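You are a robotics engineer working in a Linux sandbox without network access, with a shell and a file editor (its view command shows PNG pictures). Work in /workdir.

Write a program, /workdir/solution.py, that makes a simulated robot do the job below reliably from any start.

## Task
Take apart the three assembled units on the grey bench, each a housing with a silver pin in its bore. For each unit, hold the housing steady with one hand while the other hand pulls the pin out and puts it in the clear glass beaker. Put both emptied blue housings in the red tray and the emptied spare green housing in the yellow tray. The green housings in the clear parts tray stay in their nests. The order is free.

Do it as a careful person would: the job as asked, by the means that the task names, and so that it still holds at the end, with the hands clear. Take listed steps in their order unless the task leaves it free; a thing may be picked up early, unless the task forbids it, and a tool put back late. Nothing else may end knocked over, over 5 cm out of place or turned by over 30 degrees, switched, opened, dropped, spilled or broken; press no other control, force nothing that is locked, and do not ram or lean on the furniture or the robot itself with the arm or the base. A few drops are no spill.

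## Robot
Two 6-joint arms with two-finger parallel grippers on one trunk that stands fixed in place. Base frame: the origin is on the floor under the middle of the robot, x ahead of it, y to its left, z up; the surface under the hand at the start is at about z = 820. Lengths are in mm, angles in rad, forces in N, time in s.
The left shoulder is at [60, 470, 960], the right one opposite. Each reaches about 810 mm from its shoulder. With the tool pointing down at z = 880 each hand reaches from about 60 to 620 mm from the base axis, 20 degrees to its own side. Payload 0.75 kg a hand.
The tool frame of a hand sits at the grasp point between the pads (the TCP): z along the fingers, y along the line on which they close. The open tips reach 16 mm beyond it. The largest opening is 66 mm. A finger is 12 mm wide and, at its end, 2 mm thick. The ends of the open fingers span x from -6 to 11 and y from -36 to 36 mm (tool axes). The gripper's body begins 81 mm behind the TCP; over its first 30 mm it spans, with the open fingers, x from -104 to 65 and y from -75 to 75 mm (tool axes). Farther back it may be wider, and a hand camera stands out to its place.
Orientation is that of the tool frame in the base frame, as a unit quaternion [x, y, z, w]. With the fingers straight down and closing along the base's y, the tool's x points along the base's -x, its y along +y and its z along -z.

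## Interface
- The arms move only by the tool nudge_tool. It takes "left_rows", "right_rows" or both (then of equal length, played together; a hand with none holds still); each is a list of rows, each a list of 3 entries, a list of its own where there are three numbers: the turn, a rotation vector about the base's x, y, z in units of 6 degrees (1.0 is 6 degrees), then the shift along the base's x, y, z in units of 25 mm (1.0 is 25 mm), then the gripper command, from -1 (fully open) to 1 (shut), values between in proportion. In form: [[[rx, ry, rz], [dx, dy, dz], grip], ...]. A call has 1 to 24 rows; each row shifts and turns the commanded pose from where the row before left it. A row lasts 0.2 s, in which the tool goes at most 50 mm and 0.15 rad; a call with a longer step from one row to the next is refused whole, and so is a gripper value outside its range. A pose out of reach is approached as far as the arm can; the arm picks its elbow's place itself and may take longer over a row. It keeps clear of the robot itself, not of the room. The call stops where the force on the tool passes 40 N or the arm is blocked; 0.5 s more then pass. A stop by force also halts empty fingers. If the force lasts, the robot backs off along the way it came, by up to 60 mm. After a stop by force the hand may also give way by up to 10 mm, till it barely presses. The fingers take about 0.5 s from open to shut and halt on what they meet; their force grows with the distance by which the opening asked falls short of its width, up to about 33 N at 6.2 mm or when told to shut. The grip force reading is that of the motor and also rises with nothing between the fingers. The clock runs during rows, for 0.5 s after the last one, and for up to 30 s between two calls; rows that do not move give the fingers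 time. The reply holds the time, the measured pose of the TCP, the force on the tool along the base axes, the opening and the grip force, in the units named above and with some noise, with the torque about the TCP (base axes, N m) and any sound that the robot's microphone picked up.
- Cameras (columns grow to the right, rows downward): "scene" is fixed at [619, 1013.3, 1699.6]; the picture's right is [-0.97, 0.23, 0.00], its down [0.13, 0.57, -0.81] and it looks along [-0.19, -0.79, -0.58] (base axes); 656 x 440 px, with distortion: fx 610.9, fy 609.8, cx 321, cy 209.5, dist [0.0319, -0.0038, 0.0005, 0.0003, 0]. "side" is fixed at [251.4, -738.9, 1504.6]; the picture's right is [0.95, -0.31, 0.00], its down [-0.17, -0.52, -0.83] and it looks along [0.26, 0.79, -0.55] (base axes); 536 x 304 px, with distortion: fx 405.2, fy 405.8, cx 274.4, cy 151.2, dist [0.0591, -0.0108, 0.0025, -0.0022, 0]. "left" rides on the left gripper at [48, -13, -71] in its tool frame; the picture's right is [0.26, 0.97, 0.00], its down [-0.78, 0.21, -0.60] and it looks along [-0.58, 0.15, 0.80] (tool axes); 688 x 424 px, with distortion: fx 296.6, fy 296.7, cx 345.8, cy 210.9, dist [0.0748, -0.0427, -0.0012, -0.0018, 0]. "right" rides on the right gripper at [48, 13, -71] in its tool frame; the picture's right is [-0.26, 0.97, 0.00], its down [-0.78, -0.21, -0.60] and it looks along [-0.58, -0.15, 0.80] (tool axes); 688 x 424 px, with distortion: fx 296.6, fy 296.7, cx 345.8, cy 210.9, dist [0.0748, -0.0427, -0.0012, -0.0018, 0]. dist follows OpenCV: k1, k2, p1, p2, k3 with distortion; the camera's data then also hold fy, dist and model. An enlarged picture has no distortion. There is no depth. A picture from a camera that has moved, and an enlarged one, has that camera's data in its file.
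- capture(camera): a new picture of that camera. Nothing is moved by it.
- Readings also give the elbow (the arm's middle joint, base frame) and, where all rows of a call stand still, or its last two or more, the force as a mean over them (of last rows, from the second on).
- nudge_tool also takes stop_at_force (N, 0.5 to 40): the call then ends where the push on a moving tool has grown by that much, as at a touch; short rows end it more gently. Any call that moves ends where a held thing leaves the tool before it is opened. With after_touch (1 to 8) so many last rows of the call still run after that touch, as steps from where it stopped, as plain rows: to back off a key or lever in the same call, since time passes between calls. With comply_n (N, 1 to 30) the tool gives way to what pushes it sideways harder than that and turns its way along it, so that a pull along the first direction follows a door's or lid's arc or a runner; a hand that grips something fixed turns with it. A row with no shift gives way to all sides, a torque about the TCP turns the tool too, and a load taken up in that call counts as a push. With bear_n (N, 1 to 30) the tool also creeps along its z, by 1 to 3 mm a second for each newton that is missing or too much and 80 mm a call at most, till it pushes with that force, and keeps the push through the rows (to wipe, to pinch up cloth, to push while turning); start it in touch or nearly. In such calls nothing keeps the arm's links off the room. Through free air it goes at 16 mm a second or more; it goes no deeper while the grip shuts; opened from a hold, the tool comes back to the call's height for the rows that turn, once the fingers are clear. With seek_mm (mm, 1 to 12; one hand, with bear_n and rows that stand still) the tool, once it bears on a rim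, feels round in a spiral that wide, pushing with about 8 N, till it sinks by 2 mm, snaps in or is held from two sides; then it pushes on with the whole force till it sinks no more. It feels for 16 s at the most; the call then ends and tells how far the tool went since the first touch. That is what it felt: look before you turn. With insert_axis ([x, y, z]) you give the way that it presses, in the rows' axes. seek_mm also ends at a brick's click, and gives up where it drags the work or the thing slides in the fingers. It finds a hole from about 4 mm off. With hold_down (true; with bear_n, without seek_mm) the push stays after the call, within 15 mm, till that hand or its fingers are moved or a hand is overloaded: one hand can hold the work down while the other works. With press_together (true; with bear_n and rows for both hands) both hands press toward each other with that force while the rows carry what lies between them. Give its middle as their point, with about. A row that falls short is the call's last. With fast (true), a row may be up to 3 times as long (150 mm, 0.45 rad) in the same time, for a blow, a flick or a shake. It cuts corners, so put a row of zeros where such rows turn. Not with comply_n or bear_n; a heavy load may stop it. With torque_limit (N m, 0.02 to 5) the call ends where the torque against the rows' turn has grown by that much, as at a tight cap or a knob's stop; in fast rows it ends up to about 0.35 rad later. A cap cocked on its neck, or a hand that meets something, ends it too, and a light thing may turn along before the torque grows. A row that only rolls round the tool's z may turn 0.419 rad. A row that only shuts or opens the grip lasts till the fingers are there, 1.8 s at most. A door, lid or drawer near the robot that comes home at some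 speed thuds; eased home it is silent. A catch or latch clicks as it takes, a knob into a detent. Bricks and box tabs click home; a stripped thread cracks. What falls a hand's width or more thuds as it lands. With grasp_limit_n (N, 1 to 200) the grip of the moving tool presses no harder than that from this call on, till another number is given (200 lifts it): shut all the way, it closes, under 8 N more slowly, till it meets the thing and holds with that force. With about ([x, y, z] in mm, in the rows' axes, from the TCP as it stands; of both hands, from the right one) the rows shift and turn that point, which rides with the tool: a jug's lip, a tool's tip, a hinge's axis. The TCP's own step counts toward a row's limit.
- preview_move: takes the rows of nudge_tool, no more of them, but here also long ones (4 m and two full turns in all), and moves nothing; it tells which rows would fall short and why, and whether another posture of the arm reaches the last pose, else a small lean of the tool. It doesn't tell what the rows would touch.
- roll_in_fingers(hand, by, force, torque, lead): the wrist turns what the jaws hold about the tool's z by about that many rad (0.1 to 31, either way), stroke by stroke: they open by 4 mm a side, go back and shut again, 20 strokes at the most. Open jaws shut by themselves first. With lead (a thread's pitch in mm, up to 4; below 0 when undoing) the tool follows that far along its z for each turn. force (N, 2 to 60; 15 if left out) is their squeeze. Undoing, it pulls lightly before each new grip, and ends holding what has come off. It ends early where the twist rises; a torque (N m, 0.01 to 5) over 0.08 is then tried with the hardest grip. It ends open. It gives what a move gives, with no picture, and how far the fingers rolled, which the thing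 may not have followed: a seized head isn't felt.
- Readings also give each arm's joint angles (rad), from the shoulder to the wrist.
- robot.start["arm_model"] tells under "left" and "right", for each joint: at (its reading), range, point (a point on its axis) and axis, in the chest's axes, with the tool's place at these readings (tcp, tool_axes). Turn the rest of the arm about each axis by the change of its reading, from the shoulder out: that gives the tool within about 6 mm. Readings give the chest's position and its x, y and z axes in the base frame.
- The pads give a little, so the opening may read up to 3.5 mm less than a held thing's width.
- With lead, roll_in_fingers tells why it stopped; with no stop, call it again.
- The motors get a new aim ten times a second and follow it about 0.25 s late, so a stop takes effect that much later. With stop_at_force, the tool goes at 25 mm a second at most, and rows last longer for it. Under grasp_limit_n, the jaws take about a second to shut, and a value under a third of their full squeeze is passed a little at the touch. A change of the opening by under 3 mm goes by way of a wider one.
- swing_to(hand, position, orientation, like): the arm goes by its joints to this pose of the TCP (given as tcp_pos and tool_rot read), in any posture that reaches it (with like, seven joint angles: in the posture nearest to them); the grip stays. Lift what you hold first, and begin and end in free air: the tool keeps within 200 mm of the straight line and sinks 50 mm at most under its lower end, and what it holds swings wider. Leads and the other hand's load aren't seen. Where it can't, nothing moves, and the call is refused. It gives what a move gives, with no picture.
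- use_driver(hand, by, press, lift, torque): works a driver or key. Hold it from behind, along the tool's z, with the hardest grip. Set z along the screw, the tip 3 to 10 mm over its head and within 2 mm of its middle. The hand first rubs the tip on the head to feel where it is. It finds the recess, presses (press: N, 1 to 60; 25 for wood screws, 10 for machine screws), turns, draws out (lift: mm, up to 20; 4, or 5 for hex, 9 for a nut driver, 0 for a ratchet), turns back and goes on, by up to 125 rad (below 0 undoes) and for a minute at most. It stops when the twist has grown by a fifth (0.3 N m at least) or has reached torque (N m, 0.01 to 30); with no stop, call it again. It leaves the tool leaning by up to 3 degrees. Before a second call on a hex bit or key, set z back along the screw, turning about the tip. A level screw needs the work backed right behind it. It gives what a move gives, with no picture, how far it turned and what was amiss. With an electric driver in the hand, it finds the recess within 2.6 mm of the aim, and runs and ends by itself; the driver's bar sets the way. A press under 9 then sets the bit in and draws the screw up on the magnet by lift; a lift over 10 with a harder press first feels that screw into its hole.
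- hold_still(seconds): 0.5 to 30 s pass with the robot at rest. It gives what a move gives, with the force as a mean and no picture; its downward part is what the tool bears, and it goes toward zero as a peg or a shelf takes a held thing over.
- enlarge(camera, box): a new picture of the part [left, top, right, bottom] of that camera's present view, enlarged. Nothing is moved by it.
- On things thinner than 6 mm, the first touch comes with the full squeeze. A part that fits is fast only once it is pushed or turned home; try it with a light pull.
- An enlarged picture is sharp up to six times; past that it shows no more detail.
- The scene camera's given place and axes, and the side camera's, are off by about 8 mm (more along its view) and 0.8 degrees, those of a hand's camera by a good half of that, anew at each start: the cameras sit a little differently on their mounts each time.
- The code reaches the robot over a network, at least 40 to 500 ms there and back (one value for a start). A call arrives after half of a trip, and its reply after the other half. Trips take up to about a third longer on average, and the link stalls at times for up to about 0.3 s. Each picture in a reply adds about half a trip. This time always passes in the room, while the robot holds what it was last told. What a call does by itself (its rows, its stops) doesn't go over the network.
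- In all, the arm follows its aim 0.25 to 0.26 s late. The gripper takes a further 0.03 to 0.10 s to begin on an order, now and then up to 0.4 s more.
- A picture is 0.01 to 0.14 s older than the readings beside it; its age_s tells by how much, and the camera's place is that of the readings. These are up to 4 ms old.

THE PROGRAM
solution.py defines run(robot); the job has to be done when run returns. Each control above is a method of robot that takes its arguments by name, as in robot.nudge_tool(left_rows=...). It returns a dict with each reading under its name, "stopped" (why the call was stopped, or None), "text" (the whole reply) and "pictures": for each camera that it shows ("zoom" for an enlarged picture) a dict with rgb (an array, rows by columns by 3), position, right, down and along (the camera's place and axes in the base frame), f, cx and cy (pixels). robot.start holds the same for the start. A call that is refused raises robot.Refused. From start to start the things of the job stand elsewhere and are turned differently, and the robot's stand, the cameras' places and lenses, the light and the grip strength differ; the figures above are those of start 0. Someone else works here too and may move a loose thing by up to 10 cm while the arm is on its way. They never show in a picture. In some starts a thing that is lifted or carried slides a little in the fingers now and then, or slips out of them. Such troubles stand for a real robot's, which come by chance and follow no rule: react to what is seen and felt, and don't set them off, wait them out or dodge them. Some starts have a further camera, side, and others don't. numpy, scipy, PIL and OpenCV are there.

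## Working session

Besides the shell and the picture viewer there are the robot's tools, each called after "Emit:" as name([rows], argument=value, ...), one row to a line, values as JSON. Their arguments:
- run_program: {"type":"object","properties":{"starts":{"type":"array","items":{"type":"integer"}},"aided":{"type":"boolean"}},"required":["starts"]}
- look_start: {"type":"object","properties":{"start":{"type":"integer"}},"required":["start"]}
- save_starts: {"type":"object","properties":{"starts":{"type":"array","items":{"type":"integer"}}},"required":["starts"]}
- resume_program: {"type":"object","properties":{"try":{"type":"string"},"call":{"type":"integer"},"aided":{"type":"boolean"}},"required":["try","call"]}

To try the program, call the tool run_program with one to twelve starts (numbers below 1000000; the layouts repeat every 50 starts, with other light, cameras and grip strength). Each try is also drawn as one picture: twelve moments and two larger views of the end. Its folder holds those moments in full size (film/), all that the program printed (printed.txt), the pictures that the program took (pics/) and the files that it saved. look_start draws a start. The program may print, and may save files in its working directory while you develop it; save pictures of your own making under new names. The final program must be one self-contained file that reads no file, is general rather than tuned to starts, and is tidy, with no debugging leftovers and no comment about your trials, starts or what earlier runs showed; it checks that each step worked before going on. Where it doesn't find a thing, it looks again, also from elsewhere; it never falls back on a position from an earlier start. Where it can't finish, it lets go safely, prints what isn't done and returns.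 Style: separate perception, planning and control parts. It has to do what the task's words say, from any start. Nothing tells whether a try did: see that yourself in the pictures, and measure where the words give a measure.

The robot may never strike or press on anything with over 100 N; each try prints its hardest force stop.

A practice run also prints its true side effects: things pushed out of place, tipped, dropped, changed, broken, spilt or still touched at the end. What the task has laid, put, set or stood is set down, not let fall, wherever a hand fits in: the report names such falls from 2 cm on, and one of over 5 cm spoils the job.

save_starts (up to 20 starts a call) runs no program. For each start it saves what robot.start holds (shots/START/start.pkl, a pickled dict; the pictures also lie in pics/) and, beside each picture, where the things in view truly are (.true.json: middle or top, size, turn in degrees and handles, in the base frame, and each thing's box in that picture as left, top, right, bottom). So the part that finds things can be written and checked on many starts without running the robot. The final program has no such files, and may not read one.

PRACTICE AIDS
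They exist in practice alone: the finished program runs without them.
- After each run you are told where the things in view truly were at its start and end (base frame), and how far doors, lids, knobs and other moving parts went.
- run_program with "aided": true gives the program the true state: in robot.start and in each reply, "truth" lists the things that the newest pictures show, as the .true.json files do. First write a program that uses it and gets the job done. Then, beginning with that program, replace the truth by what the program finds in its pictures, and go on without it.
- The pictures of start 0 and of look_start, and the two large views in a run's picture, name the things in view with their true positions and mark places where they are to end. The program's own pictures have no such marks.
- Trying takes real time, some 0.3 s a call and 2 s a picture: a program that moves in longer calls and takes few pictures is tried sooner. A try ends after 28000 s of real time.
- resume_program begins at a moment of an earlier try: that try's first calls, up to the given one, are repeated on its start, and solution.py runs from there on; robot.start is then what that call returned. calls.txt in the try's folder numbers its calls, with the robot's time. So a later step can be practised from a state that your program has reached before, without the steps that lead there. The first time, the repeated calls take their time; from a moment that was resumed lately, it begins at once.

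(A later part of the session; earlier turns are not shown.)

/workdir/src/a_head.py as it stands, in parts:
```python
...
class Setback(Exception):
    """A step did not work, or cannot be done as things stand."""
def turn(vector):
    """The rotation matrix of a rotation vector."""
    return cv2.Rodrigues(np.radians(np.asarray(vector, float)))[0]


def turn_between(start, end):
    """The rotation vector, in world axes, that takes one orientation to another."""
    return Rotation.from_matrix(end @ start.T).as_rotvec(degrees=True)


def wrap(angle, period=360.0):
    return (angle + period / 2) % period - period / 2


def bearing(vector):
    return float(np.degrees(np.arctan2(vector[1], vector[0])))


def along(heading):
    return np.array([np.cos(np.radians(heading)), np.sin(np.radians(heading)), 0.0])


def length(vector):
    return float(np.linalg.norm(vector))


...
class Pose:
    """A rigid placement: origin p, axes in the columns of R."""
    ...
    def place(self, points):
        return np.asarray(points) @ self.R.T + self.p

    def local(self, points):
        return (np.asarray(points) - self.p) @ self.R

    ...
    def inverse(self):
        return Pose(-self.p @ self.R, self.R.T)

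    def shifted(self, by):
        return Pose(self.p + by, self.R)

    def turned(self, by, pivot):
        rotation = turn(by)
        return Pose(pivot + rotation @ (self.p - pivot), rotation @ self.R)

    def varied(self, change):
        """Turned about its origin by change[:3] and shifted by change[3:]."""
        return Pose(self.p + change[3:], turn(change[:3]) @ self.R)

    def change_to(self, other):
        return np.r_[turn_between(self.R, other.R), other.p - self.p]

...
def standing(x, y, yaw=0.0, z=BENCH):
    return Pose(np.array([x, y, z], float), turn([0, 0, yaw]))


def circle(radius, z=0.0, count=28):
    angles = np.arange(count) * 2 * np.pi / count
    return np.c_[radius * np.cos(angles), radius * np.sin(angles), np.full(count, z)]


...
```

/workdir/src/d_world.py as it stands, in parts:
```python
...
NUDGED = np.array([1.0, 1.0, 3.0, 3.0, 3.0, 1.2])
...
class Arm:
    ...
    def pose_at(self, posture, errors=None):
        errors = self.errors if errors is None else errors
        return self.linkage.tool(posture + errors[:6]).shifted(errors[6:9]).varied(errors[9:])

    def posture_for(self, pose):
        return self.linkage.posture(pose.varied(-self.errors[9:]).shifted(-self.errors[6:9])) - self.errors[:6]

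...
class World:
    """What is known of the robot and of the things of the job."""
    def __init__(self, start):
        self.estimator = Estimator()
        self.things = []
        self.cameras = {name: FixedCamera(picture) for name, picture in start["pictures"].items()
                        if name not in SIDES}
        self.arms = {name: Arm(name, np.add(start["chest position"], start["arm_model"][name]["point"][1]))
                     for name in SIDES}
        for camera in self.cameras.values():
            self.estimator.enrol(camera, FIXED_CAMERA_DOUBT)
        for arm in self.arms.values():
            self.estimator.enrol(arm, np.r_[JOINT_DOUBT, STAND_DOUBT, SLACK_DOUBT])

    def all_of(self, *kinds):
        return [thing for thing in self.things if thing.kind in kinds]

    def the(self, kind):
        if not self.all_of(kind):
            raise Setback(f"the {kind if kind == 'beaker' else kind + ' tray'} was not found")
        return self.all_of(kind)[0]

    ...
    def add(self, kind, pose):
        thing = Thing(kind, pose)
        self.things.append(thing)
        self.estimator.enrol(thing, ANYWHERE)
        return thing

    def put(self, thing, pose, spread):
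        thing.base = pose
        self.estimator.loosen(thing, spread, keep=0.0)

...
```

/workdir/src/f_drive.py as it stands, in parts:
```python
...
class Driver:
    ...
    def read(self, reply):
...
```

```bash
cd /workdir
cat > src/e_plan.py <<'EOF'
# ======================================================================================
# Planning: room to move
# ======================================================================================

LOWEST_JOINTS = np.array([-170.0, -90.0, 14.0, -168.0, 8.0, -172.0])
HIGHEST_JOINTS = np.array([170.0, 80.5, 163.0, 168.0, 124.0, 172.0])
CLUTTER_HEIGHT = 68.0  # of the switch boxes and plugs that stand beside the trays
OPEN_BENCH = 125.0  # how far the bench is taken to be bare behind the units
TRAVEL_GAP = 22.0


def skin(corners, spacing):
    """Points spread over the surface of a convex part."""
    points = []
    for first, second, third in corners[ConvexHull(corners).simplices]:
        count = int(max(length(second - first), length(third - first), length(third - second)) / spacing * 1.5) + 1
        points += [first + (i * (second - first) + j * (third - first)) / count
                   for i in range(count + 1) for j in range(count + 1 - i)]
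    points = np.vstack([corners, points])
    return points[np.unique(np.round(points / spacing), axis=0, return_index=True)[1]]


@functools.lru_cache(maxsize=None)
def hand_skin(side):
    """Surface points of a shut hand in the tool frame, and which way each moves as it opens."""
    def finger(sign, *sections):
        return np.vstack([box(xs, sign * np.array(ys), [z]) for z, xs, ys in sections])

    end, middle = (TIPS[2], (-1.3, 8.7), (0, 1.7)), (-30, (-18, 19), (4, 24))
    root, foot = (-48, (-26, 30), (6, 26)), (-72, (-17, 23), (6, 26))
    outer_camera = ((-36, -113), (-36, -132), (-68, -135), (-106, -121), (-106, -114), (-96, -93), (-55, -110))
    body = [box((-17, 23), (-75, 75), (-70, -96)),
            np.vstack([box((-22, 26), (-75, 75), (-93, -98)), box((-30, 36), (-30, 30), (-93, -98))]),
            box((-38, 16), (-20, 20), (-82, -135)),
            box((-22, 22), (-28, 28), (-130, -215)),
            box((20, 65), np.array([-11, 11]) - 15 * side, (-67, -89)),
            np.vstack([box([x], (-22, 22), [z]) for x, z in outer_camera])]
    parts = [(skin(part, 9.0), 0) for part in body]
    for sign in (-1, 1):
        parts += [(skin(finger(sign, end, middle), 3.5), sign), (skin(finger(sign, middle, root, foot), 8.0), sign)]
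    return (np.vstack([points for points, _ in parts]),
            np.concatenate([np.full(len(points), sign) for points, sign in parts]))


def hand_points(arm, opening):
    points, signs = hand_skin(arm.side)
    return points + np.outer(signs, [0, opening / 2, 0])


FOREARM_SKIN = np.vstack([circle(30.0, z, 10) for z in np.arange(0, FOREARM + 30, 20)])
HOUSING_SKIN = {colour: np.vstack([skin(part, 6.0) for part in SOLIDS[colour]]) for colour in TRAY_FOR}
PIN_SKIN = {colour: skin(PIN_SOLID[colour], 6.0) for colour in TRAY_FOR}


def arm_cloud(arm, posture, opening):
    """The hand and forearm, ready for distance queries."""
    forearm = arm.linkage.forearm(posture + arm.errors[:6]).place(FOREARM_SKIN)
    return cKDTree(np.vstack([arm.pose_at(posture).place(hand_points(arm, opening)), forearm]))


def rectangle_gap(points, size_x, size_y, radius):
    over = np.abs(points[:, :2]) - [size_x / 2 - radius, size_y / 2 - radius]
    return np.hypot(*np.maximum(over, 0).T) + np.minimum(over.max(1), 0) - radius


def thing_gap(thing, points):
    """The least distance of points, given in a thing's frame, from its walls and top."""
    def prism(sideways, top):
        above = points[:, 2] - top
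        return (np.hypot(np.maximum(sideways, 0), np.maximum(above, 0))
                + np.minimum(np.maximum(sideways, above), 0)).min()

    radius = np.hypot(points[:, 0], points[:, 1])
    if thing.kind == "beaker":
        return prism(np.maximum(BEAKER_BORE - radius, radius - BEAKER_SPOUT), BEAKER_HEIGHT + 1)
    if thing.kind not in TRAY_FOR:
        inset = TRAY_TAPER * np.clip(1 - points[:, 2] / TRAY_HEIGHT, 0, 1) + 1
        return prism(np.abs(rectangle_gap(points, TRAY_WIDTH, TRAY_LENGTH, 12) + inset) - 1.5, TRAY_HEIGHT)
    return min(prism(rectangle_gap(points, FLANGE_LENGTH, FLANGE_WIDTH, 8), FLANGE_HEIGHT),
               prism(radius - BOSS_RADIUS[thing.kind], BOSS_HEIGHT[thing.kind]),
               prism(radius - PIN_RADIUS, PIN_LENGTH[thing.kind] * thing.with_pin))


def allowed(posture, spare=4.0):
    return bool(np.all(posture > LOWEST_JOINTS + spare) and np.all(posture < HIGHEST_JOINTS - spare / 2))


def strain(posture):
    """Grows as the elbow or the wrist comes close to straight, where the arm is hard to steer."""
    return max(0, 38 - posture[2]) / 10 + max(0, 28 - posture[4]) / 10 + abs(posture[3]) / 200


def straight(arm, poses, step=12.0):
    """The postures that take the fingertips along straight lines from the first pose to the last."""
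    postures = []
    for start, end in zip(poses, poses[1:]):
        tips = start.place(TIPS)
        shift, rotation = end.place(TIPS) - tips, turn_between(start.R, end.R)
        count = int(max(length(shift), 3 * length(rotation)) / step) + 1
        postures += [arm.posture_for(start.turned(share * rotation, tips).shifted(share * shift))
                     for share in np.arange(1, count + 1) / count]
    return postures


class Room:
    """The space that one arm has among the things and beside the other arm."""

    def __init__(self, world, arm, without=(), beside_other=True):
        self.arm = arm
        self.things = [(thing, thing.footing) for thing in world.things
                       if thing not in without and not thing.carried]
        self.trays = [tray.footing for tray in world.all_of(*TRAY_FOR.values())]
        self.open_to = world.row + OPEN_BENCH
        other = world.other(arm)
        self.partner = arm_cloud(other, other.posture, other.opening) if beside_other else None

    def gap(self, pose, opening, load=None, airborne=False):
        """The least clearance of the hand. Unless airborne, its fingertips and load may be on the bench."""
        own = hand_points(self.arm, opening)
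        lowest = pose.place(own[own[:, 2] < -25])[:, 2].min()
        points = pose.place(own if load is None else np.vstack([own, load]))
        gaps = [(points[:, 2].min() if airborne else lowest) - BENCH]
        if self.partner is not None:
            gaps.append(self.partner.query(points, distance_upper_bound=30)[0].min())
        low = points[points[:, 2] < BENCH + BEAKER_HEIGHT + 30]
        if len(low):
            gaps += [thing_gap(thing, footing.local(low)) for thing, footing in self.things]
            gaps.append(self.clutter_gap(low))
        return min(gaps)

    def clutter_gap(self, points):
        """Beyond the open bench, only the trays and the space between them are known to be free."""
        unknown = points[:, 0] > self.open_to
        for tray in self.trays:
            unknown &= rectangle_gap(tray.local(points), TRAY_WIDTH, TRAY_LENGTH, 12) > 15
        if len(self.trays) == 2:
            right, left = sorted(tray.p[1] for tray in self.trays)
            unknown &= (points[:, 1] < right) | (points[:, 1] > left)
        return points[unknown, 2].min(initial=np.inf) - BENCH - CLUTTER_HEIGHT

    def cost(self, poses, opening, least, load=None):
        """The effort and risk of a straight path; infinite if out of reach or with less than the least gap."""
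        postures = [self.arm.posture_for(pose) for pose in poses]
        if not all(allowed(posture) for posture in postures):
            return np.inf
        postures = postures[:1] + straight(self.arm, poses, 20.0)
        if not all(allowed(posture) for posture in postures) or np.abs(np.diff(postures, axis=0)).max() > 35:
            return np.inf
        narrowest = np.inf
        for posture in postures[::-1]:
            narrowest = min(narrowest, self.gap(self.arm.pose_at(posture), opening, load))
            if narrowest < least:
                return np.inf
        return max(map(strain, postures)) + max(0, least + 8 - narrowest) / 4


def parked(arm):
    """A posture in which the arm hides nothing and is in nobody's way."""
    return np.array([-55.0 * arm.side, -20.0, 108.0, 0.0, 85.0, 0.0])


def route(world, arm, goal):
    """Postures that take the arm through free air to a goal posture."""
    room = Room(world, arm)

    def gap(posture):
        return room.gap(arm.pose_at(posture), arm.opening, arm.load, airborne=True)

    def between(start, end):
        points = [arm.pose_at(posture).p for posture in np.linspace(start, end, 6)]
        distance = np.linalg.norm(np.diff(points, axis=0), axis=1).sum()
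        return list(np.linspace(start, end, int(max(distance / 28, np.abs(end - start).max() / 5)) + 2)[1:])

    def raised(posture, angle):
        return [posture - [0, angle, 0, 0, 0, 0]] if angle else []

    needed = min(TRAVEL_GAP, gap(arm.posture) - 2, gap(goal) - 2)
    best = (-np.inf, None)
    for detour in ([], [parked(arm)]):
        for first, last in ((0, 0), (0, 8), (8, 0), (8, 8), (16, 16), (26, 26)):
            stops = [arm.posture] + raised(arm.posture, first) + detour + raised(goal, last) + [goal]
            postures = [posture for pair in zip(stops, stops[1:]) for posture in between(*pair)]
            narrowest = min(map(gap, postures))
            if narrowest >= needed:
                return postures
            best = max(best, (narrowest, postures), key=lambda option: option[0])
    if best[0] < min(6.0, needed - 4):
        raise Setback(f"the {arm.name} arm has no free way")
    return best[1]


# ======================================================================================
# Planning: grips and placements
# ======================================================================================

FLANGE_GRIP, FLANGE_TILT = 15.0, 46.0  # how far before the bore the holder's fingertips stay; its lean
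PIN_GRIP, PIN_OPENING, RELEASE_OPENING = 11.0, 46.0, 30.0  # how far below its top a pin is gripped
BOSS_OPENING = 58.0
PULL = 14.0  # how far a pin's foot rises above the bore
SPOTS = [17.3 * along(heading) for heading in (0, 120, -120)]  # where the pins stand in the beaker


@dataclass(eq=False)
class Reach:
    """An arm's way to a thing: tool poses in the frame of the thing's footing. The hand looks from the
    first, works at the last, and leaves by way of the exits."""
    arm: Arm
    stops: list
    opening: float
    cost: float
    exits: tuple = ()


def hand_pose(point, heading, tilt, at=PADS):
    """The tool with its point `at` on a world point and its fingers leaning toward a heading."""
    axes = turn([0, 0, heading]) @ turn([0, 180 - tilt, 0])
    return Pose(point - axes @ at, axes)


def headings(arm, point, widest, step):
    """Headings round the one straight away from the shoulder."""
    return bearing(point - arm.linkage.shoulder) + np.arange(-widest, widest + 1, step)


def approach(room, footing, grasp, opening, least=6.0):
    """A reach that ends in a grasp pose and starts where the hand's camera shows the thing."""
    ahead = grasp.R[:, 2]
    near = grasp.shifted(12 * UP - 22 * ahead)
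    cost = room.cost([near, grasp], opening, least)
    for lean, back, up in ((16, 70, 25), (16, 40, 65), (6, 85, 20), (6, 20, 80)) if cost < np.inf else ():
        hover = grasp.turned(lean * grasp.R[:, 1], grasp.place(TIPS)).shifted(up * UP - back * ahead)
        extra = room.cost([hover, near], opening, least + 4)
        if extra < np.inf:
            stops = [footing.inverse() @ pose for pose in (hover, near, grasp)]
            return Reach(room.arm, stops, opening, cost + extra / 3)
    return None


def cheapest_first(reaches):
    return sorted((reach for reach in reaches if reach and reach.cost < np.inf), key=lambda reach: reach.cost)


def flange_grips(world, arm, unit, footing):
    """Ways to pinch one end of the flange, which leaves the pin free for the other hand."""
    room = Room(world, arm, [unit], beside_other=False)
    reaches = []
    for end, skew in itertools.product((0, 180), (0, -7, 7, -13, 13)):
        heading = footing.yaw + end
        if abs(wrap(heading + 90 * arm.side)) > 75:
            continue
        tips = footing.p - FLANGE_GRIP * along(heading) + FLANGE_HEIGHT * UP
        reach = approach(room, footing, hand_pose(tips, heading + skew, FLANGE_TILT, TIPS), FULL_OPENING)
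        if reach:
            reach.cost += (skew / 10) ** 2
            reaches.append(reach)
    return cheapest_first(reaches)


def pin_grips(world, arm, unit, footing, tilt):
    """Ways to grip the pin near its top and lift it clear of the bore."""
    room = Room(world, arm, [unit], beside_other=False)
    point = footing.p + (PIN_LENGTH[unit.kind] - PIN_GRIP) * UP
    reaches = []
    for heading in headings(arm, point, 48, 12):
        grasp = hand_pose(point, heading, tilt)
        lifted = grasp.shifted((BOSS_HEIGHT[unit.kind] + PULL) * UP)
        away = lifted.shifted(35 * UP - 30 * along(heading))
        pin = grasp.local(footing.place(PIN_SKIN[unit.kind]))
        leaving = room.cost([grasp, lifted, away], 2 * PIN_RADIUS, 6.0, pin)
        reach = approach(room, footing, grasp, PIN_OPENING) if leaving < np.inf else None
        if reach:
            reach.cost = max(reach.cost, leaving)
            reach.exits = [footing.inverse() @ pose for pose in (lifted, away)]
            reaches.append(reach)
    return cheapest_first(reaches)


def hands_apart(hold, pull, footing):
    """The least distance between the holding arm and the pulling hand."""
    holder = arm_cloud(hold.arm, hold.arm.posture_for(footing @ hold.stops[-1]), FLANGE_WIDTH)
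    hand = hand_points(pull.arm, pull.opening)
    return min(holder.query((footing @ pose).place(hand), distance_upper_bound=25)[0].min()
               for pose in pull.stops + pull.exits)


def plan_drop(world, arm, colour, grip, spots, beside_other):
    """The way that lowers a pin, held at `grip` in the tool frame, deepest into the beaker, and its spot."""
    beaker = world.the("beaker")
    centre = standing(*beaker.pose.p[:2])
    room = Room(world, arm, [beaker], beside_other)
    pin = grip.place(PIN_SKIN[colour])
    fingers = hand_points(arm, RELEASE_OPENING)
    fingers = fingers[fingers[:, 2] > -90]
    held = grip.inverse()
    options = []
    for spot, heading in itertools.product(spots, headings(arm, centre.p, 36, 12)):
        def tool(share, foot, lean=0.0):
            pose = standing(*(centre.p + share * SPOTS[spot])[:2], heading - bearing(held.R[:, 1]) + 90, BENCH + foot) @ held
            return pose.turned(-lean * pose.R[:, 1], pose.place(grip.p))

        if not allowed(arm.posture_for(tool(1, 70, 5))):
            continue
        foot = 80.0
        while foot > BEAKER_FLOOR + 2 and thing_gap(beaker, centre.local(tool(1, foot - 2).place(fingers))) > 3:
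            foot -= 2
        for lean in (0, 5, 10):
            above = tool(0.4, BEAKER_HEIGHT + 13, -0.0).turned(-lean * tool(0, 0).R[:, 1], tool(0.4, BEAKER_HEIGHT + 13).place(PADS))
            stops = [above.shifted(8 * UP - 60 * along(heading)), above, tool(0.6, max(foot + 8, 70)), tool(1, foot)]
            cost = room.cost(stops, RELEASE_OPENING, 10.0, pin)
            if cost < np.inf:
                options.append((Reach(arm, [centre.inverse() @ pose for pose in stops], RELEASE_OPENING,
                                      cost + foot / 8 + lean / 10), spot))
                break
    return min(options, key=lambda option: option[0].cost, default=(None, None))


class UnitPlanner:
    """Chooses which hand holds a unit and which pulls, and where to slide a unit they cannot work on."""

    TILTS = (42, 47, 52, 57)

    def __init__(self, world, unit, spots):
        self.world, self.unit = world, unit
        self.drop_costs = {}
        for arm, tilt in itertools.product(world.arms.values(), self.TILTS):
            grip = hand_pose((PIN_LENGTH[unit.kind] - PIN_GRIP) * UP, 0, tilt).inverse()
            drop, _ = plan_drop(world, arm, unit.kind, grip, spots, beside_other=False)
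            if drop:
                self.drop_costs[arm, tilt] = drop.cost

    def pulling(self, footing, least_gap=11.0):
        """The cheapest (cost, hold, pull) for the unit standing at this footing, or None."""
        best = None
        for puller in self.world.arms.values():
            tilts = [tilt for tilt in self.TILTS if (puller, tilt) in self.drop_costs]
            holds = flange_grips(self.world, self.world.other(puller), self.unit, footing) if tilts else []
            pulls = [(pull.cost + self.drop_costs[puller, tilt], pull) for tilt in tilts if holds
                     for pull in pin_grips(self.world, puller, self.unit, footing, tilt)]
            pairs = [(hold.cost + cost, hold, pull) for hold in holds[:3] for cost, pull in pulls]
            for cost, hold, pull in sorted(pairs, key=lambda pair: pair[0]):
                if best and cost > best[0]:
                    break
                gap = hands_apart(hold, pull, footing)
                cost += max(0, 20 - gap) / 3
                if gap >= least_gap and (best is None or cost < best[0]):
                    best = (cost, hold, pull)
        return best

    def sliding(self):
        """The least (cost, grip, new footing) that makes the unit easy to work on, or None."""
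        start = self.unit.footing
        square = wrap(90 - start.yaw, 180)
        moves = itertools.product((0, -22, -44, 30), (0, -35, 35, -70, 70, -120, 120, -180, 180),
                                  {0, round(square), round(square) - 25, round(square) + 25})
        best = None
        for dx, dy, twist in sorted(moves, key=lambda move: length(move) + abs(move[0])):
            effort = length([dx, dy, twist]) / 60
            if best and effort > best[0][1] + 1.2:
                break
            goal = standing(start.p[0] + dx, start.p[1] + dy, start.yaw + twist)
            if goal.p[0] < self.world.row - 45 or not self.free_to_slide(start, goal):
                continue
            plan = self.pulling(goal, least_gap=14.0)
            grip = plan and self.slide_grip(start, goal)
            if grip and (best is None or plan[0] + effort < best[0][0]):
                best = ((plan[0] + effort, effort if best is None else best[0][1]), grip, goal)
        return best and (best[0][0], best[1], best[2])

    def free_to_slide(self, start, goal):
        change = start.change_to(goal)
        points = np.vstack([start.varied(share * change).place(HOUSING_SKIN[self.unit.kind][::3])
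                            for share in np.linspace(0.2, 1, 9)])
        return all(thing_gap(thing, thing.footing.local(points)) > 10
                   for thing in self.world.things if thing is not self.unit)

    def slide_grip(self, start, goal):
        reaches = []
        for arm, tilt in itertools.product(self.world.arms.values(), (15, 30)):
            room = Room(self.world, arm, [self.unit], beside_other=False)
            for reach in boss_grips(room, self.unit, tilt):
                grasp = reach.stops[-1]
                reach.cost += (room.cost([start @ grasp, goal @ grasp], reach.opening, 6.0)
                               + room.cost([goal @ pose for pose in reach.stops], reach.opening, 6.0))
                reaches.append(reach)
        return (cheapest_first(reaches) or [None])[0]


def boss_grips(room, housing, tilt):
    footing = housing.footing
    point = footing.p + (FLANGE_HEIGHT + 11) * UP
    return cheapest_first(approach(room, footing, hand_pose(point, heading, tilt), BOSS_OPENING)
                          for heading in headings(room.arm, point, 60, 20))


def plan_set_down(world, arm, housing, grip):
    """The way that sets a housing, held at `grip` in the tool frame, on the floor of its tray."""
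    tray = world.the(TRAY_FOR[housing.kind])
    footing = tray.footing
    room = Room(world, arm, [housing], beside_other=False)
    load, held = grip.place(HOUSING_SKIN[housing.kind]), grip.inverse()
    more_to_come = sum(not lies_in(other, tray) for other in world.all_of(housing.kind) if other is not housing)
    reaches = []
    for x, y in itertools.product((0, -12, 12), (-46, 46) if more_to_come else (0, -25, 25, -46, 46)):
        spot = footing.place([x, y, TRAY_FLOOR])
        for heading in headings(arm, spot, 60, 20):
            down = standing(*spot[:2], heading - bearing(held.R[:, 1]) + 90, spot[2]) @ held
            stops = [down.shifted((TRAY_HEIGHT + 35) * UP - 25 * along(heading)),
                     down.shifted((TRAY_HEIGHT + 12) * UP), down]
            opening = 2 * BOSS_RADIUS[housing.kind] + 12
            cost = room.cost(stops, opening, 5.0, load)
            reaches.append(Reach(arm, [footing.inverse() @ pose for pose in stops], opening, cost))
    return (cheapest_first(reaches) or [None])[0]


def plan_pick_up(world, housing):
    """The grip on an empty housing from which its tray can be reached best."""
    options = []
    tray = world.the(TRAY_FOR[housing.kind])
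    for arm in sorted(world.arms.values(), key=lambda arm: length(tray.pose.p - arm.linkage.shoulder)):
        room = Room(world, arm, [housing], beside_other=False)
        for tilt in (10, 20, 30, 38):
            for pick in boss_grips(room, housing, tilt)[:1]:
                placing = plan_set_down(world, arm, housing, pick.stops[-1].inverse())
                if placing:
                    pick.cost += placing.cost
                    options.append(pick)
        if options:
            return cheapest_first(options)[0]
    return None


def lies_in(housing, tray):
    return rectangle_gap(tray.footing.local([housing.pose.p]), TRAY_WIDTH, TRAY_LENGTH, 12)[0] < -15


EOF
python3 - <<'EOF'
s=open('src/d_world.py').read()
s=s.replace("        self.things = []\n","        self.things = []\n        self.row = np.inf  # how far ahead the units stood at first\n")
open('src/d_world.py','w').write(s)
EOF
cat > dev/load.py <<'EOF'
import glob,pickle,json,sys,time
exec(''.join(open(f).read() for f in sorted(glob.glob('/workdir/src/[a-y]_*.py'))))
np.set_printoptions(precision=1,suppress=True,linewidth=220)
KIND={'bearing housing':'blue','spare bearing housing':'green','reject tray':'red','hold tray':'yellow','lab beaker':'beaker'}
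def true_things(s):
    T={}
    for f in glob.glob(f'/workdir/shots/{s}/pics/*.true.json'):
        for t in json.load(open(f))['things']:
            if t['name'] in KIND and (t['centre'][2]<850 or 'beaker' in t['name']): T[t['name'],tuple(t['centre'])]=t
    return [(KIND[t['name']],standing(*t['centre'][:2],t['yaw'])) for k,t in sorted(T.items())]
def true_world(s):
    S=pickle.load(open(f'/workdir/shots/{s}/start.pkl','rb')); w=World(S)
    for k,p in true_things(s): w.add(k,p)
    w.row=w.all_of('green')[0].pose.p[0]
    for a in w.arms.values(): a.posture=parked(a)
    return w
EOF
cat > dev/t_plan.py <<'EOF'
exec(open('/workdir/dev/load.py').read())
def desc(r,f): 
    g=f@r.stops[-1]; z=g.R[:,2]; return f'{r.arm.name[0].upper()} h{bearing(z):.0f} t{np.degrees(np.arccos(-z[2])):.0f} c{r.cost:.1f}'
for s in eval(sys.argv[1]):
    w=true_world(s); t0=time.time(); free=[0,1,2]; B=w.the('beaker').pose.p
    print(s,'beaker',B[:2],[int(length((B-a.linkage.shoulder)[:2])) for a in w.arms.values()])
    for it in range(8):
        units=[u for u in w.all_of('blue','green') if u.with_pin]
        if not units: break
        sp=lambda u:[k for k in free if (k==0)==(u.kind=='green')] or free
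        P={u:UnitPlanner(w,u,sp(u)) for u in units}; plans=[(p.pulling(u.footing),u) for u,p in P.items()]; ok=[x for x in plans if x[0]]
        if not ok:
            sl=[(p.sliding(),u) for u,p in P.items()]; sl=[x for x in sl if x[0]]
            if not sl: print('   STUCK',[(u.kind,u.pose.p[:2],[(a.name,t) for a,t in P[u].drop_costs]) for u in units]); break
            (c,g,goal),u=min(sl,key=lambda x:x[0][0]); print(f'   slide {u.kind} {u.pose.p[:2]} -> {goal.p[:2]} {goal.yaw:.0f} {desc(g,u.footing)} {time.time()-t0:.0f}s'); w.put(u,goal,NUDGED); continue
        (c,hold,pull),u=min(ok,key=lambda x:x[0][0]); f=u.footing
        hold.arm.posture=hold.arm.posture_for(f@hold.stops[-1]); hold.arm.opening=48
        d2,_=plan_drop(w,pull.arm,u.kind,pull.stops[-1].inverse(),sp(u),True)
        d,spot=plan_drop(w,pull.arm,u.kind,pull.stops[-1].inverse(),sp(u),False); free.remove(spot); u.with_pin=False; hold.arm.posture=parked(hold.arm)
        foot=(d.stops[-1]@pull.stops[-1].inverse()).p[2]
        line=f'   {u.kind:5s} {f.p[:2]} c{c:.1f} hold {desc(hold,f)} | pull {desc(pull,f)} gap {hands_apart(hold,pull,f):.0f} | drop {desc(d,standing(0,0))} spot {spot} foot {foot:.0f} stay {d2 and round(d2.cost,1)}'
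        pk=plan_pick_up(w,u)
        if not pk: print(line,' NO PICK'); w.things.remove(u); continue
        g=pk.stops[-1].inverse(); sd=plan_set_down(w,pk.arm,u,g); tf=w.the(TRAY_FOR[u.kind]).footing
        print(line,f'| pick {desc(pk,f)} set {desc(sd,tf)} {(sd.stops[-1]@g).p[:2]} {time.time()-t0:.0f}s'); w.put(u,tf@sd.stops[-1]@g,NUDGED)
EOF
(python3 dev/t_plan.py "range(0,15)" > dev/p0.txt 2>&1 &  python3 dev/t_plan.py "range(15,30)" > dev/p1.txt 2>&1; wait); cat dev/p0.txt dev/p1.txt
```

```text
Still running in the background as job /tmp/bash_jobs.1000/75d9a14ddc8e (pid 2230).
```

```bash
cd /workdir; sleep 5; cat dev/p0.txt dev/p1.txt; ps aux | grep t_plan | head
```

```text
0 beaker [569.   1.] [692, 693]
   blue  [ 360. -150.] c9.2 hold R h90 t46 c0.5 | pull L h-88 t42 c0.7 gap 18 | drop L h-43 t42 c7.3 spot 1 foot 58 stay 7.3 | pick R h47 t20 c1.2 set R h-35 t20 c1.2 [-12. -46.] 10s
   blue  [360. -20.] c9.5 hold R h90 t46 c0.5 | pull L h-95 t47 c0.4 gap 17 | drop L h-43 t47 c7.8 spot 2 foot 62 stay 7.8 | pick R h36 t30 c0.4 set R h9 t30 c0.3 [12. 25.] 19s
   green [360. 110.] c11.8 hold R h83 t46 c1.4 | pull L h-98 t52 c0.5 gap 15 | drop L h-19 t52 c8.2 spot 0 foot 64 stay 8.2 | pick L h-50 t10 c0.0 set L h-35 t10 c0.0 [0. 0.] 30s
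1 beaker [587.  35.] [683, 729]
   blue  [ 360. -100.] c8.7 hold R h90 t46 c0.5 | pull L h-86 t42 c0.2 gap 18 | drop L h-52 t42 c7.1 spot 1 foot 56 stay 7.1 | pick R h111 t38 c0.6 set R h13 t38 c0.3 [12. 46.] 9s
   blue  [360.  30.] c9.2 hold R h90 t46 c0.5 | pull L h-92 t42 c0.4 gap 18 | drop L h-40 t42 c7.8 spot 2 foot 62 stay 7.8 | pick R h59 t20 c0.1 set R h49 t20 c0.0 [  0. -25.] 17s
   green [360. 160.] c10.5 hold R h90 t46 c0.3 | pull L h-94 t57 c0.5 gap 14 | drop L h-4 t57 c7.8 spot 0 foot 60 stay 7.8 | pick L h-46 t20 c0.0 set L h-24 t20 c0.0 [-12. -25.] 25s
2 beaker [564.  32.] [667, 711]
   blue  [ 360. -100.] c8.7 hold R h90 t46 c0.5 | pull L h-86 t42 c0.2 gap 18 | drop L h-53 t42 c7.1 spot 1 foot 56 stay 7.1 | pick R h111 t38 c1.2 set R h13 t38 c0.9 [12. 46.] 9s
   blue  [360.  30.] c9.2 hold R h90 t46 c0.5 | pull L h-92 t42 c0.4 gap 18 | drop L h-41 t42 c7.8 spot 2 foot 62 stay 7.8 | pick R h59 t30 c1.0 set R h49 t30 c1.0 [ 12. -25.] 17s
   green [360. 160.] c10.8 hold R h90 t46 c0.3 | pull L h-94 t57 c0.5 gap 14 | drop L h-5 t57 c8.1 spot 0 foot 62 stay 9.1 | pick L h-46 t10 c0.0 set L h-27 t10 c0.0 [0. 0.] 27s
3 beaker [485.   1.] [632, 634]
   blue  [ 360. -150.] c9.0 hold R h90 t46 c0.5 | pull L h-88 t42 c0.7 gap 18 | drop L h-60 t42 c7.1 spot 1 foot 56 stay 7.1 | pick R h47 t10 c0.3 set R h36 t10 c0.3 [ 0. 46.] 12s
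   blue  [360. -20.] c9.4 hold R h90 t46 c0.5 | pull L h-95 t42 c0.3 gap 17 | drop L h-72 t42 c7.7 spot 2 foot 60 stay 7.7 | pick R h56 t20 c0.1 set R h-29 t20 c0.1 [  0. -25.] 22s
   green [360. 110.] c11.1 hold L h-90 t46 c0.5 | pull R h87 t42 c0.2 gap 14 | drop R h24 t42 c8.2 spot 0 foot 64 stay 8.2 | pick L h-50 t10 c0.0 set L h-29 t10 c0.0 [ -0. -25.] 31s
4 beaker [529. -55.] [703, 626]
   blue  [ 410. -150.] c9.6 hold R h97 t46 c0.9 | pull L h-73 t47 c0.4 gap 17 | drop L h-60 t47 c7.1 spot 1 foot 56 stay 7.1 | pick R h-18 t38 c2.6 set R h26 t38 c2.3 [-0. 46.] 9s
   blue  [410. -20.] c9.8 hold R h90 t46 c0.9 | pull L h-90 t47 c0.4 gap 19 | drop L h-48 t47 c8.1 spot 2 foot 62 stay None  NO PICK
   green [410. 110.] c10.9 hold L h-90 t46 c0.5 | pull R h95 t57 c0.4 gap 14 | drop R h6 t57 c8.1 spot 0 foot 62 stay 8.1 | pick L h-106 t38 c0.8 set L h7 t38 c0.5 [-12.  25.] 23s
5 beaker [555. -60.] [725, 642]
   green [410.  60.] c11.0 hold L h-97 t46 c0.9 | pull R h81 t42 c0.3 gap 14 | drop R h4 t42 c7.9 spot 0 foot 62 stay 7.9 | pick L h-50 t20 c0.4 set L h-30 t20 c0.4 [-0. 25.] 10s
   blue  [410. -70.] c8.8 hold L h-90 t46 c0.4 | pull R h85 t42 c0.4 gap 17 | drop R h52 t42 c7.1 spot 2 foot 56 stay 7.1 | pick R h49 t20 c0.1 set R h-22 t20 c0.1 [-0. 46.] 17s
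   blue  [ 410. -200.] c11.3 hold R h97 t46 c0.9 | pull L h-74 t57 c1.7 gap 18 | drop L h-23 t57 c7.8 spot 1 foot 58 stay 7.8 | pick R h38 t20 c0.0 set R h5 t20 c0.0 [  0. -25.] 23s
6 beaker [553.  -8.] [686, 675]
   blue  [410. -20.] c12.3 hold L h-77 t46 c3.8 | pull R h100 t42 c0.3 gap 17 | drop R h55 t42 c7.1 spot 2 foot 56 stay 7.1 | pick R h52 t20 c0.0 set R h25 t20 c0.0 [ 0. 46.] 10s
   blue  [ 410. -150.] c9.1 hold L h-90 t46 c0.5 | pull R h90 t57 c0.5 gap 19 | drop R h7 t57 c7.8 spot 1 foot 60 stay 7.8 | pick R h42 t10 c0.0 set R h31 t10 c0.0 [  0. -25.] 21s
   green [410. 110.] c11.2 hold R h90 t46 c0.3 | pull L h-82 t57 c0.6 gap 13 | drop L h-8 t57 c8.0 spot 0 foot 62 stay 9.2 | pick L h-26 t10 c0.0 set L h-33 t10 c0.0 [  0. -25.] 30s
7 beaker [644.  37.] [727, 773]
   blue  [ 410. -100.] c9.6 hold R h97 t46 c0.9 | pull L h-82 t52 c0.7 gap 19 | drop L h-37 t52 c7.7 spot 1 foot 58 stay 7.7 | pick R h-13 t38 c0.9 set R h53 t38 c0.5 [-12. -46.] 6s
   blue  [410.  30.] c10.7 hold R h97 t46 c0.9 | pull L h-75 t57 c0.7 gap 18 | drop L h-25 t57 c8.4 spot 2 foot 62 stay 8.4 | pick R h55 t20 c0.0 set R h30 t20 c0.0 [-0. 25.] 11s
   green [410. 160.] c12.4 hold R h90 t46 c1.1 | pull L h-90 t57 c0.5 gap 15 | drop L h-13 t57 c9.2 spot 0 foot 62 stay 9.2 | pick L h-42 t10 c0.0 set L h-27 t10 c0.0 [-0. -0.] 19s
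8 beaker [507.  22.] [632, 664]
   blue  [ 360. -100.] c8.7 hold R h90 t46 c0.5 | pull L h-86 t42 c0.2 gap 18 | drop L h-57 t42 c7.1 spot 1 foot 56 stay 7.1  NO PICK
   blue  [360.  30.] c9.1 hold R h90 t46 c0.5 | pull L h-92 t42 c0.4 gap 18 | drop L h-81 t42 c7.7 spot 2 foot 60 stay 7.7 | pick R h-1 t38 c1.7 set R h14 t38 c1.4 [ 0. 25.] 17s
   green [360. 160.] c10.6 hold L h-90 t46 c0.5 | pull R h89 t52 c0.3 gap 15 | drop R h12 t52 c8.0 spot 0 foot 62 stay 8.0 | pick L h-46 t10 c0.0 set L h-30 t10 c0.0 [ 0. 25.] 25s
9 beaker [639.  15.] [736, 755]
   blue  [ 360. -100.] c10.6 hold R h90 t46 c0.5 | pull L h-86 t47 c0.5 gap 18 | drop L h-38 t47 c8.8 spot 1 foot 58 stay 8.8 | pick R h-9 t30 c0.3 set R h12 t30 c0.1 [ -0. -46.] 6s
   blue  [360.  30.] c10.6 hold R h97 t46 c0.9 | pull L h-80 t57 c0.7 gap 19 | drop L h-50 t57 c8.5 spot 2 foot 62 stay 8.5 | pick R h59 t20 c0.1 set R h54 t20 c0.1 [-0. 25.] 13s
   green [360. 160.] c12.2 hold R h90 t46 c0.3 | pull L h-94 t57 c0.5 gap 14 | drop L h-26 t57 c9.5 spot 0 foot 68 stay 9.5 | pick L h-46 t10 c0.0 set L h-27 t10 c0.0 [  0. -25.] 21s
10 beaker [513.   1.] [651, 653]
   green [410. 110.] c11.7 hold L h-97 t46 c0.9 | pull R h71 t42 c0.1 gap 12 | drop R h22 t42 c8.2 spot 0 foot 64 stay 8.2 | pick L h-106 t38 c1.6 set L h-9 t38 c1.3 [-12.  25.] 11s
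   blue  [410. -20.] c9.4 hold L h-83 t46 c1.4 | pull R h100 t42 c0.3 gap 18 | drop R h58 t42 c7.1 spot 2 foot 56 stay 7.1 | pick R h52 t20 c0.0 set R h5 t20 c0.0 [-12.  46.] 21s
   blue  [ 410. -150.] c12.2 hold L h-77 t46 c2.1 | pull R h90 t57 c0.5 gap 15 | drop R h10 t57 c7.8 spot 1 foot 60 stay None | pick R h22 t10 c0.1 set R h52 t10 c0.0 [-12. -25.] 29s
11 beaker [574. -46.] [728, 666]
   blue  [ 360. -150.] c10.5 hold R h90 t46 c0.5 | pull L h-88 t47 c0.8 gap 18 | drop L h-45 t47 c8.7 spot 1 foot 58 stay 8.7 | pick R h47 t20 c0.0 set R h50 t20 c0.0 [-12.  46.] 10s
   blue  [360. -20.] c10.7 hold R h97 t46 c0.9 | pull L h-83 t57 c1.2 gap 19 | drop L h-33 t57 c8.3 spot 2 foot 62 stay 8.3 | pick R h56 t20 c0.0 set R h33 t20 c0.0 [  0. -25.] 20s
   green [360. 110.] c10.8 hold L h-90 t46 c0.5 | pull R h87 t57 c0.7 gap 15 | drop R h4 t57 c7.8 spot 0 foot 60 stay 7.8 | pick L h-50 t20 c0.0 set L h-35 t20 c0.0 [  0. -25.] 30s
12 beaker [491. -45.] [671, 605]
   blue  [ 360. -150.] c8.9 hold R h90 t46 c0.5 | pull L h-88 t42 c0.7 gap 18 | drop L h-62 t42 c7.1 spot 1 foot 56 stay 7.1 | pick R h47 t20 c0.1 set R h26 t20 c0.1 [  0. -46.] 11s
   blue  [360. -20.] c9.4 hold R h90 t46 c0.5 | pull L h-95 t47 c0.4 gap 17 | drop L h-74 t47 c7.7 spot 2 foot 60 stay 7.7 | pick R h56 t20 c0.0 set R h30 t20 c0.0 [-0. 25.] 22s
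   green [360. 110.] c10.9 hold L h-90 t46 c0.5 | pull R h87 t47 c0.3 gap 14 | drop R h9 t47 c8.0 spot 0 foot 62 stay 8.0 | pick L h-50 t10 c0.0 set L h-33 t10 c0.0 [-0. -0.] 33s
13 beaker [642.  10.] [741, 754]
   blue  [ 410. -150.] c11.4 hold R h97 t46 c0.9 | pull L h-73 t52 c1.0 gap 17 | drop L h-38 t52 c8.5 spot 1 foot 58 stay 8.5 | pick R h42 t20 c0.4 set R h-14 t20 c0.4 [ -0. -46.] 6s
   blue  [410. -20.] c10.8 hold R h97 t46 c0.9 | pull L h-78 t57 c0.7 gap 18 | drop L h-38 t57 c8.7 spot 2 foot 62 stay 8.7 | pick R h52 t20 c0.0 set R h13 t20 c0.0 [ 0. 25.] 12s
   green [410. 110.] c12.6 hold R h90 t46 c0.3 | pull L h-94 t57 c0.5 gap 14 | drop L h-38 t57 c9.9 spot 0 foot 70 stay 9.9 | pick L h-46 t20 c0.0 set L h-26 t20 c0.0 [-12. -25.] 18s
14 beaker [528.  89.] [603, 729]
   blue  [ 410. -150.] c9.7 hold R h97 t46 c0.9 | pull L h-73 t47 c0.4 gap 17 | drop L h-63 t47 c7.2 spot 1 foot 56 stay 7.2 | pick R h42 t10 c0.0 set R h26 t10 c0.0 [  0. -46.] 9s
   blue  [410. -20.] c8.9 hold R h90 t46 c0.4 | pull L h-90 t42 c0.3 gap 19 | drop L h-75 t42 c7.7 spot 2 foot 60 stay 7.7 | pick R h52 t20 c0.0 set R h23 t20 c0.0 [ 0. 25.] 18s
   green [410. 110.] c10.6 hold R h90 t46 c0.3 | pull L h-94 t57 c0.5 gap 14 | drop L h-3 t57 c7.9 spot 0 foot 60 stay 9.1 | pick L h-46 t20 c0.0 set L h-46 t20 c0.0 [12.  0.] 25s
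agent     2260  0.0  0.0   4320  2656 ?        S    17:04   0:00 grep t_plan
```

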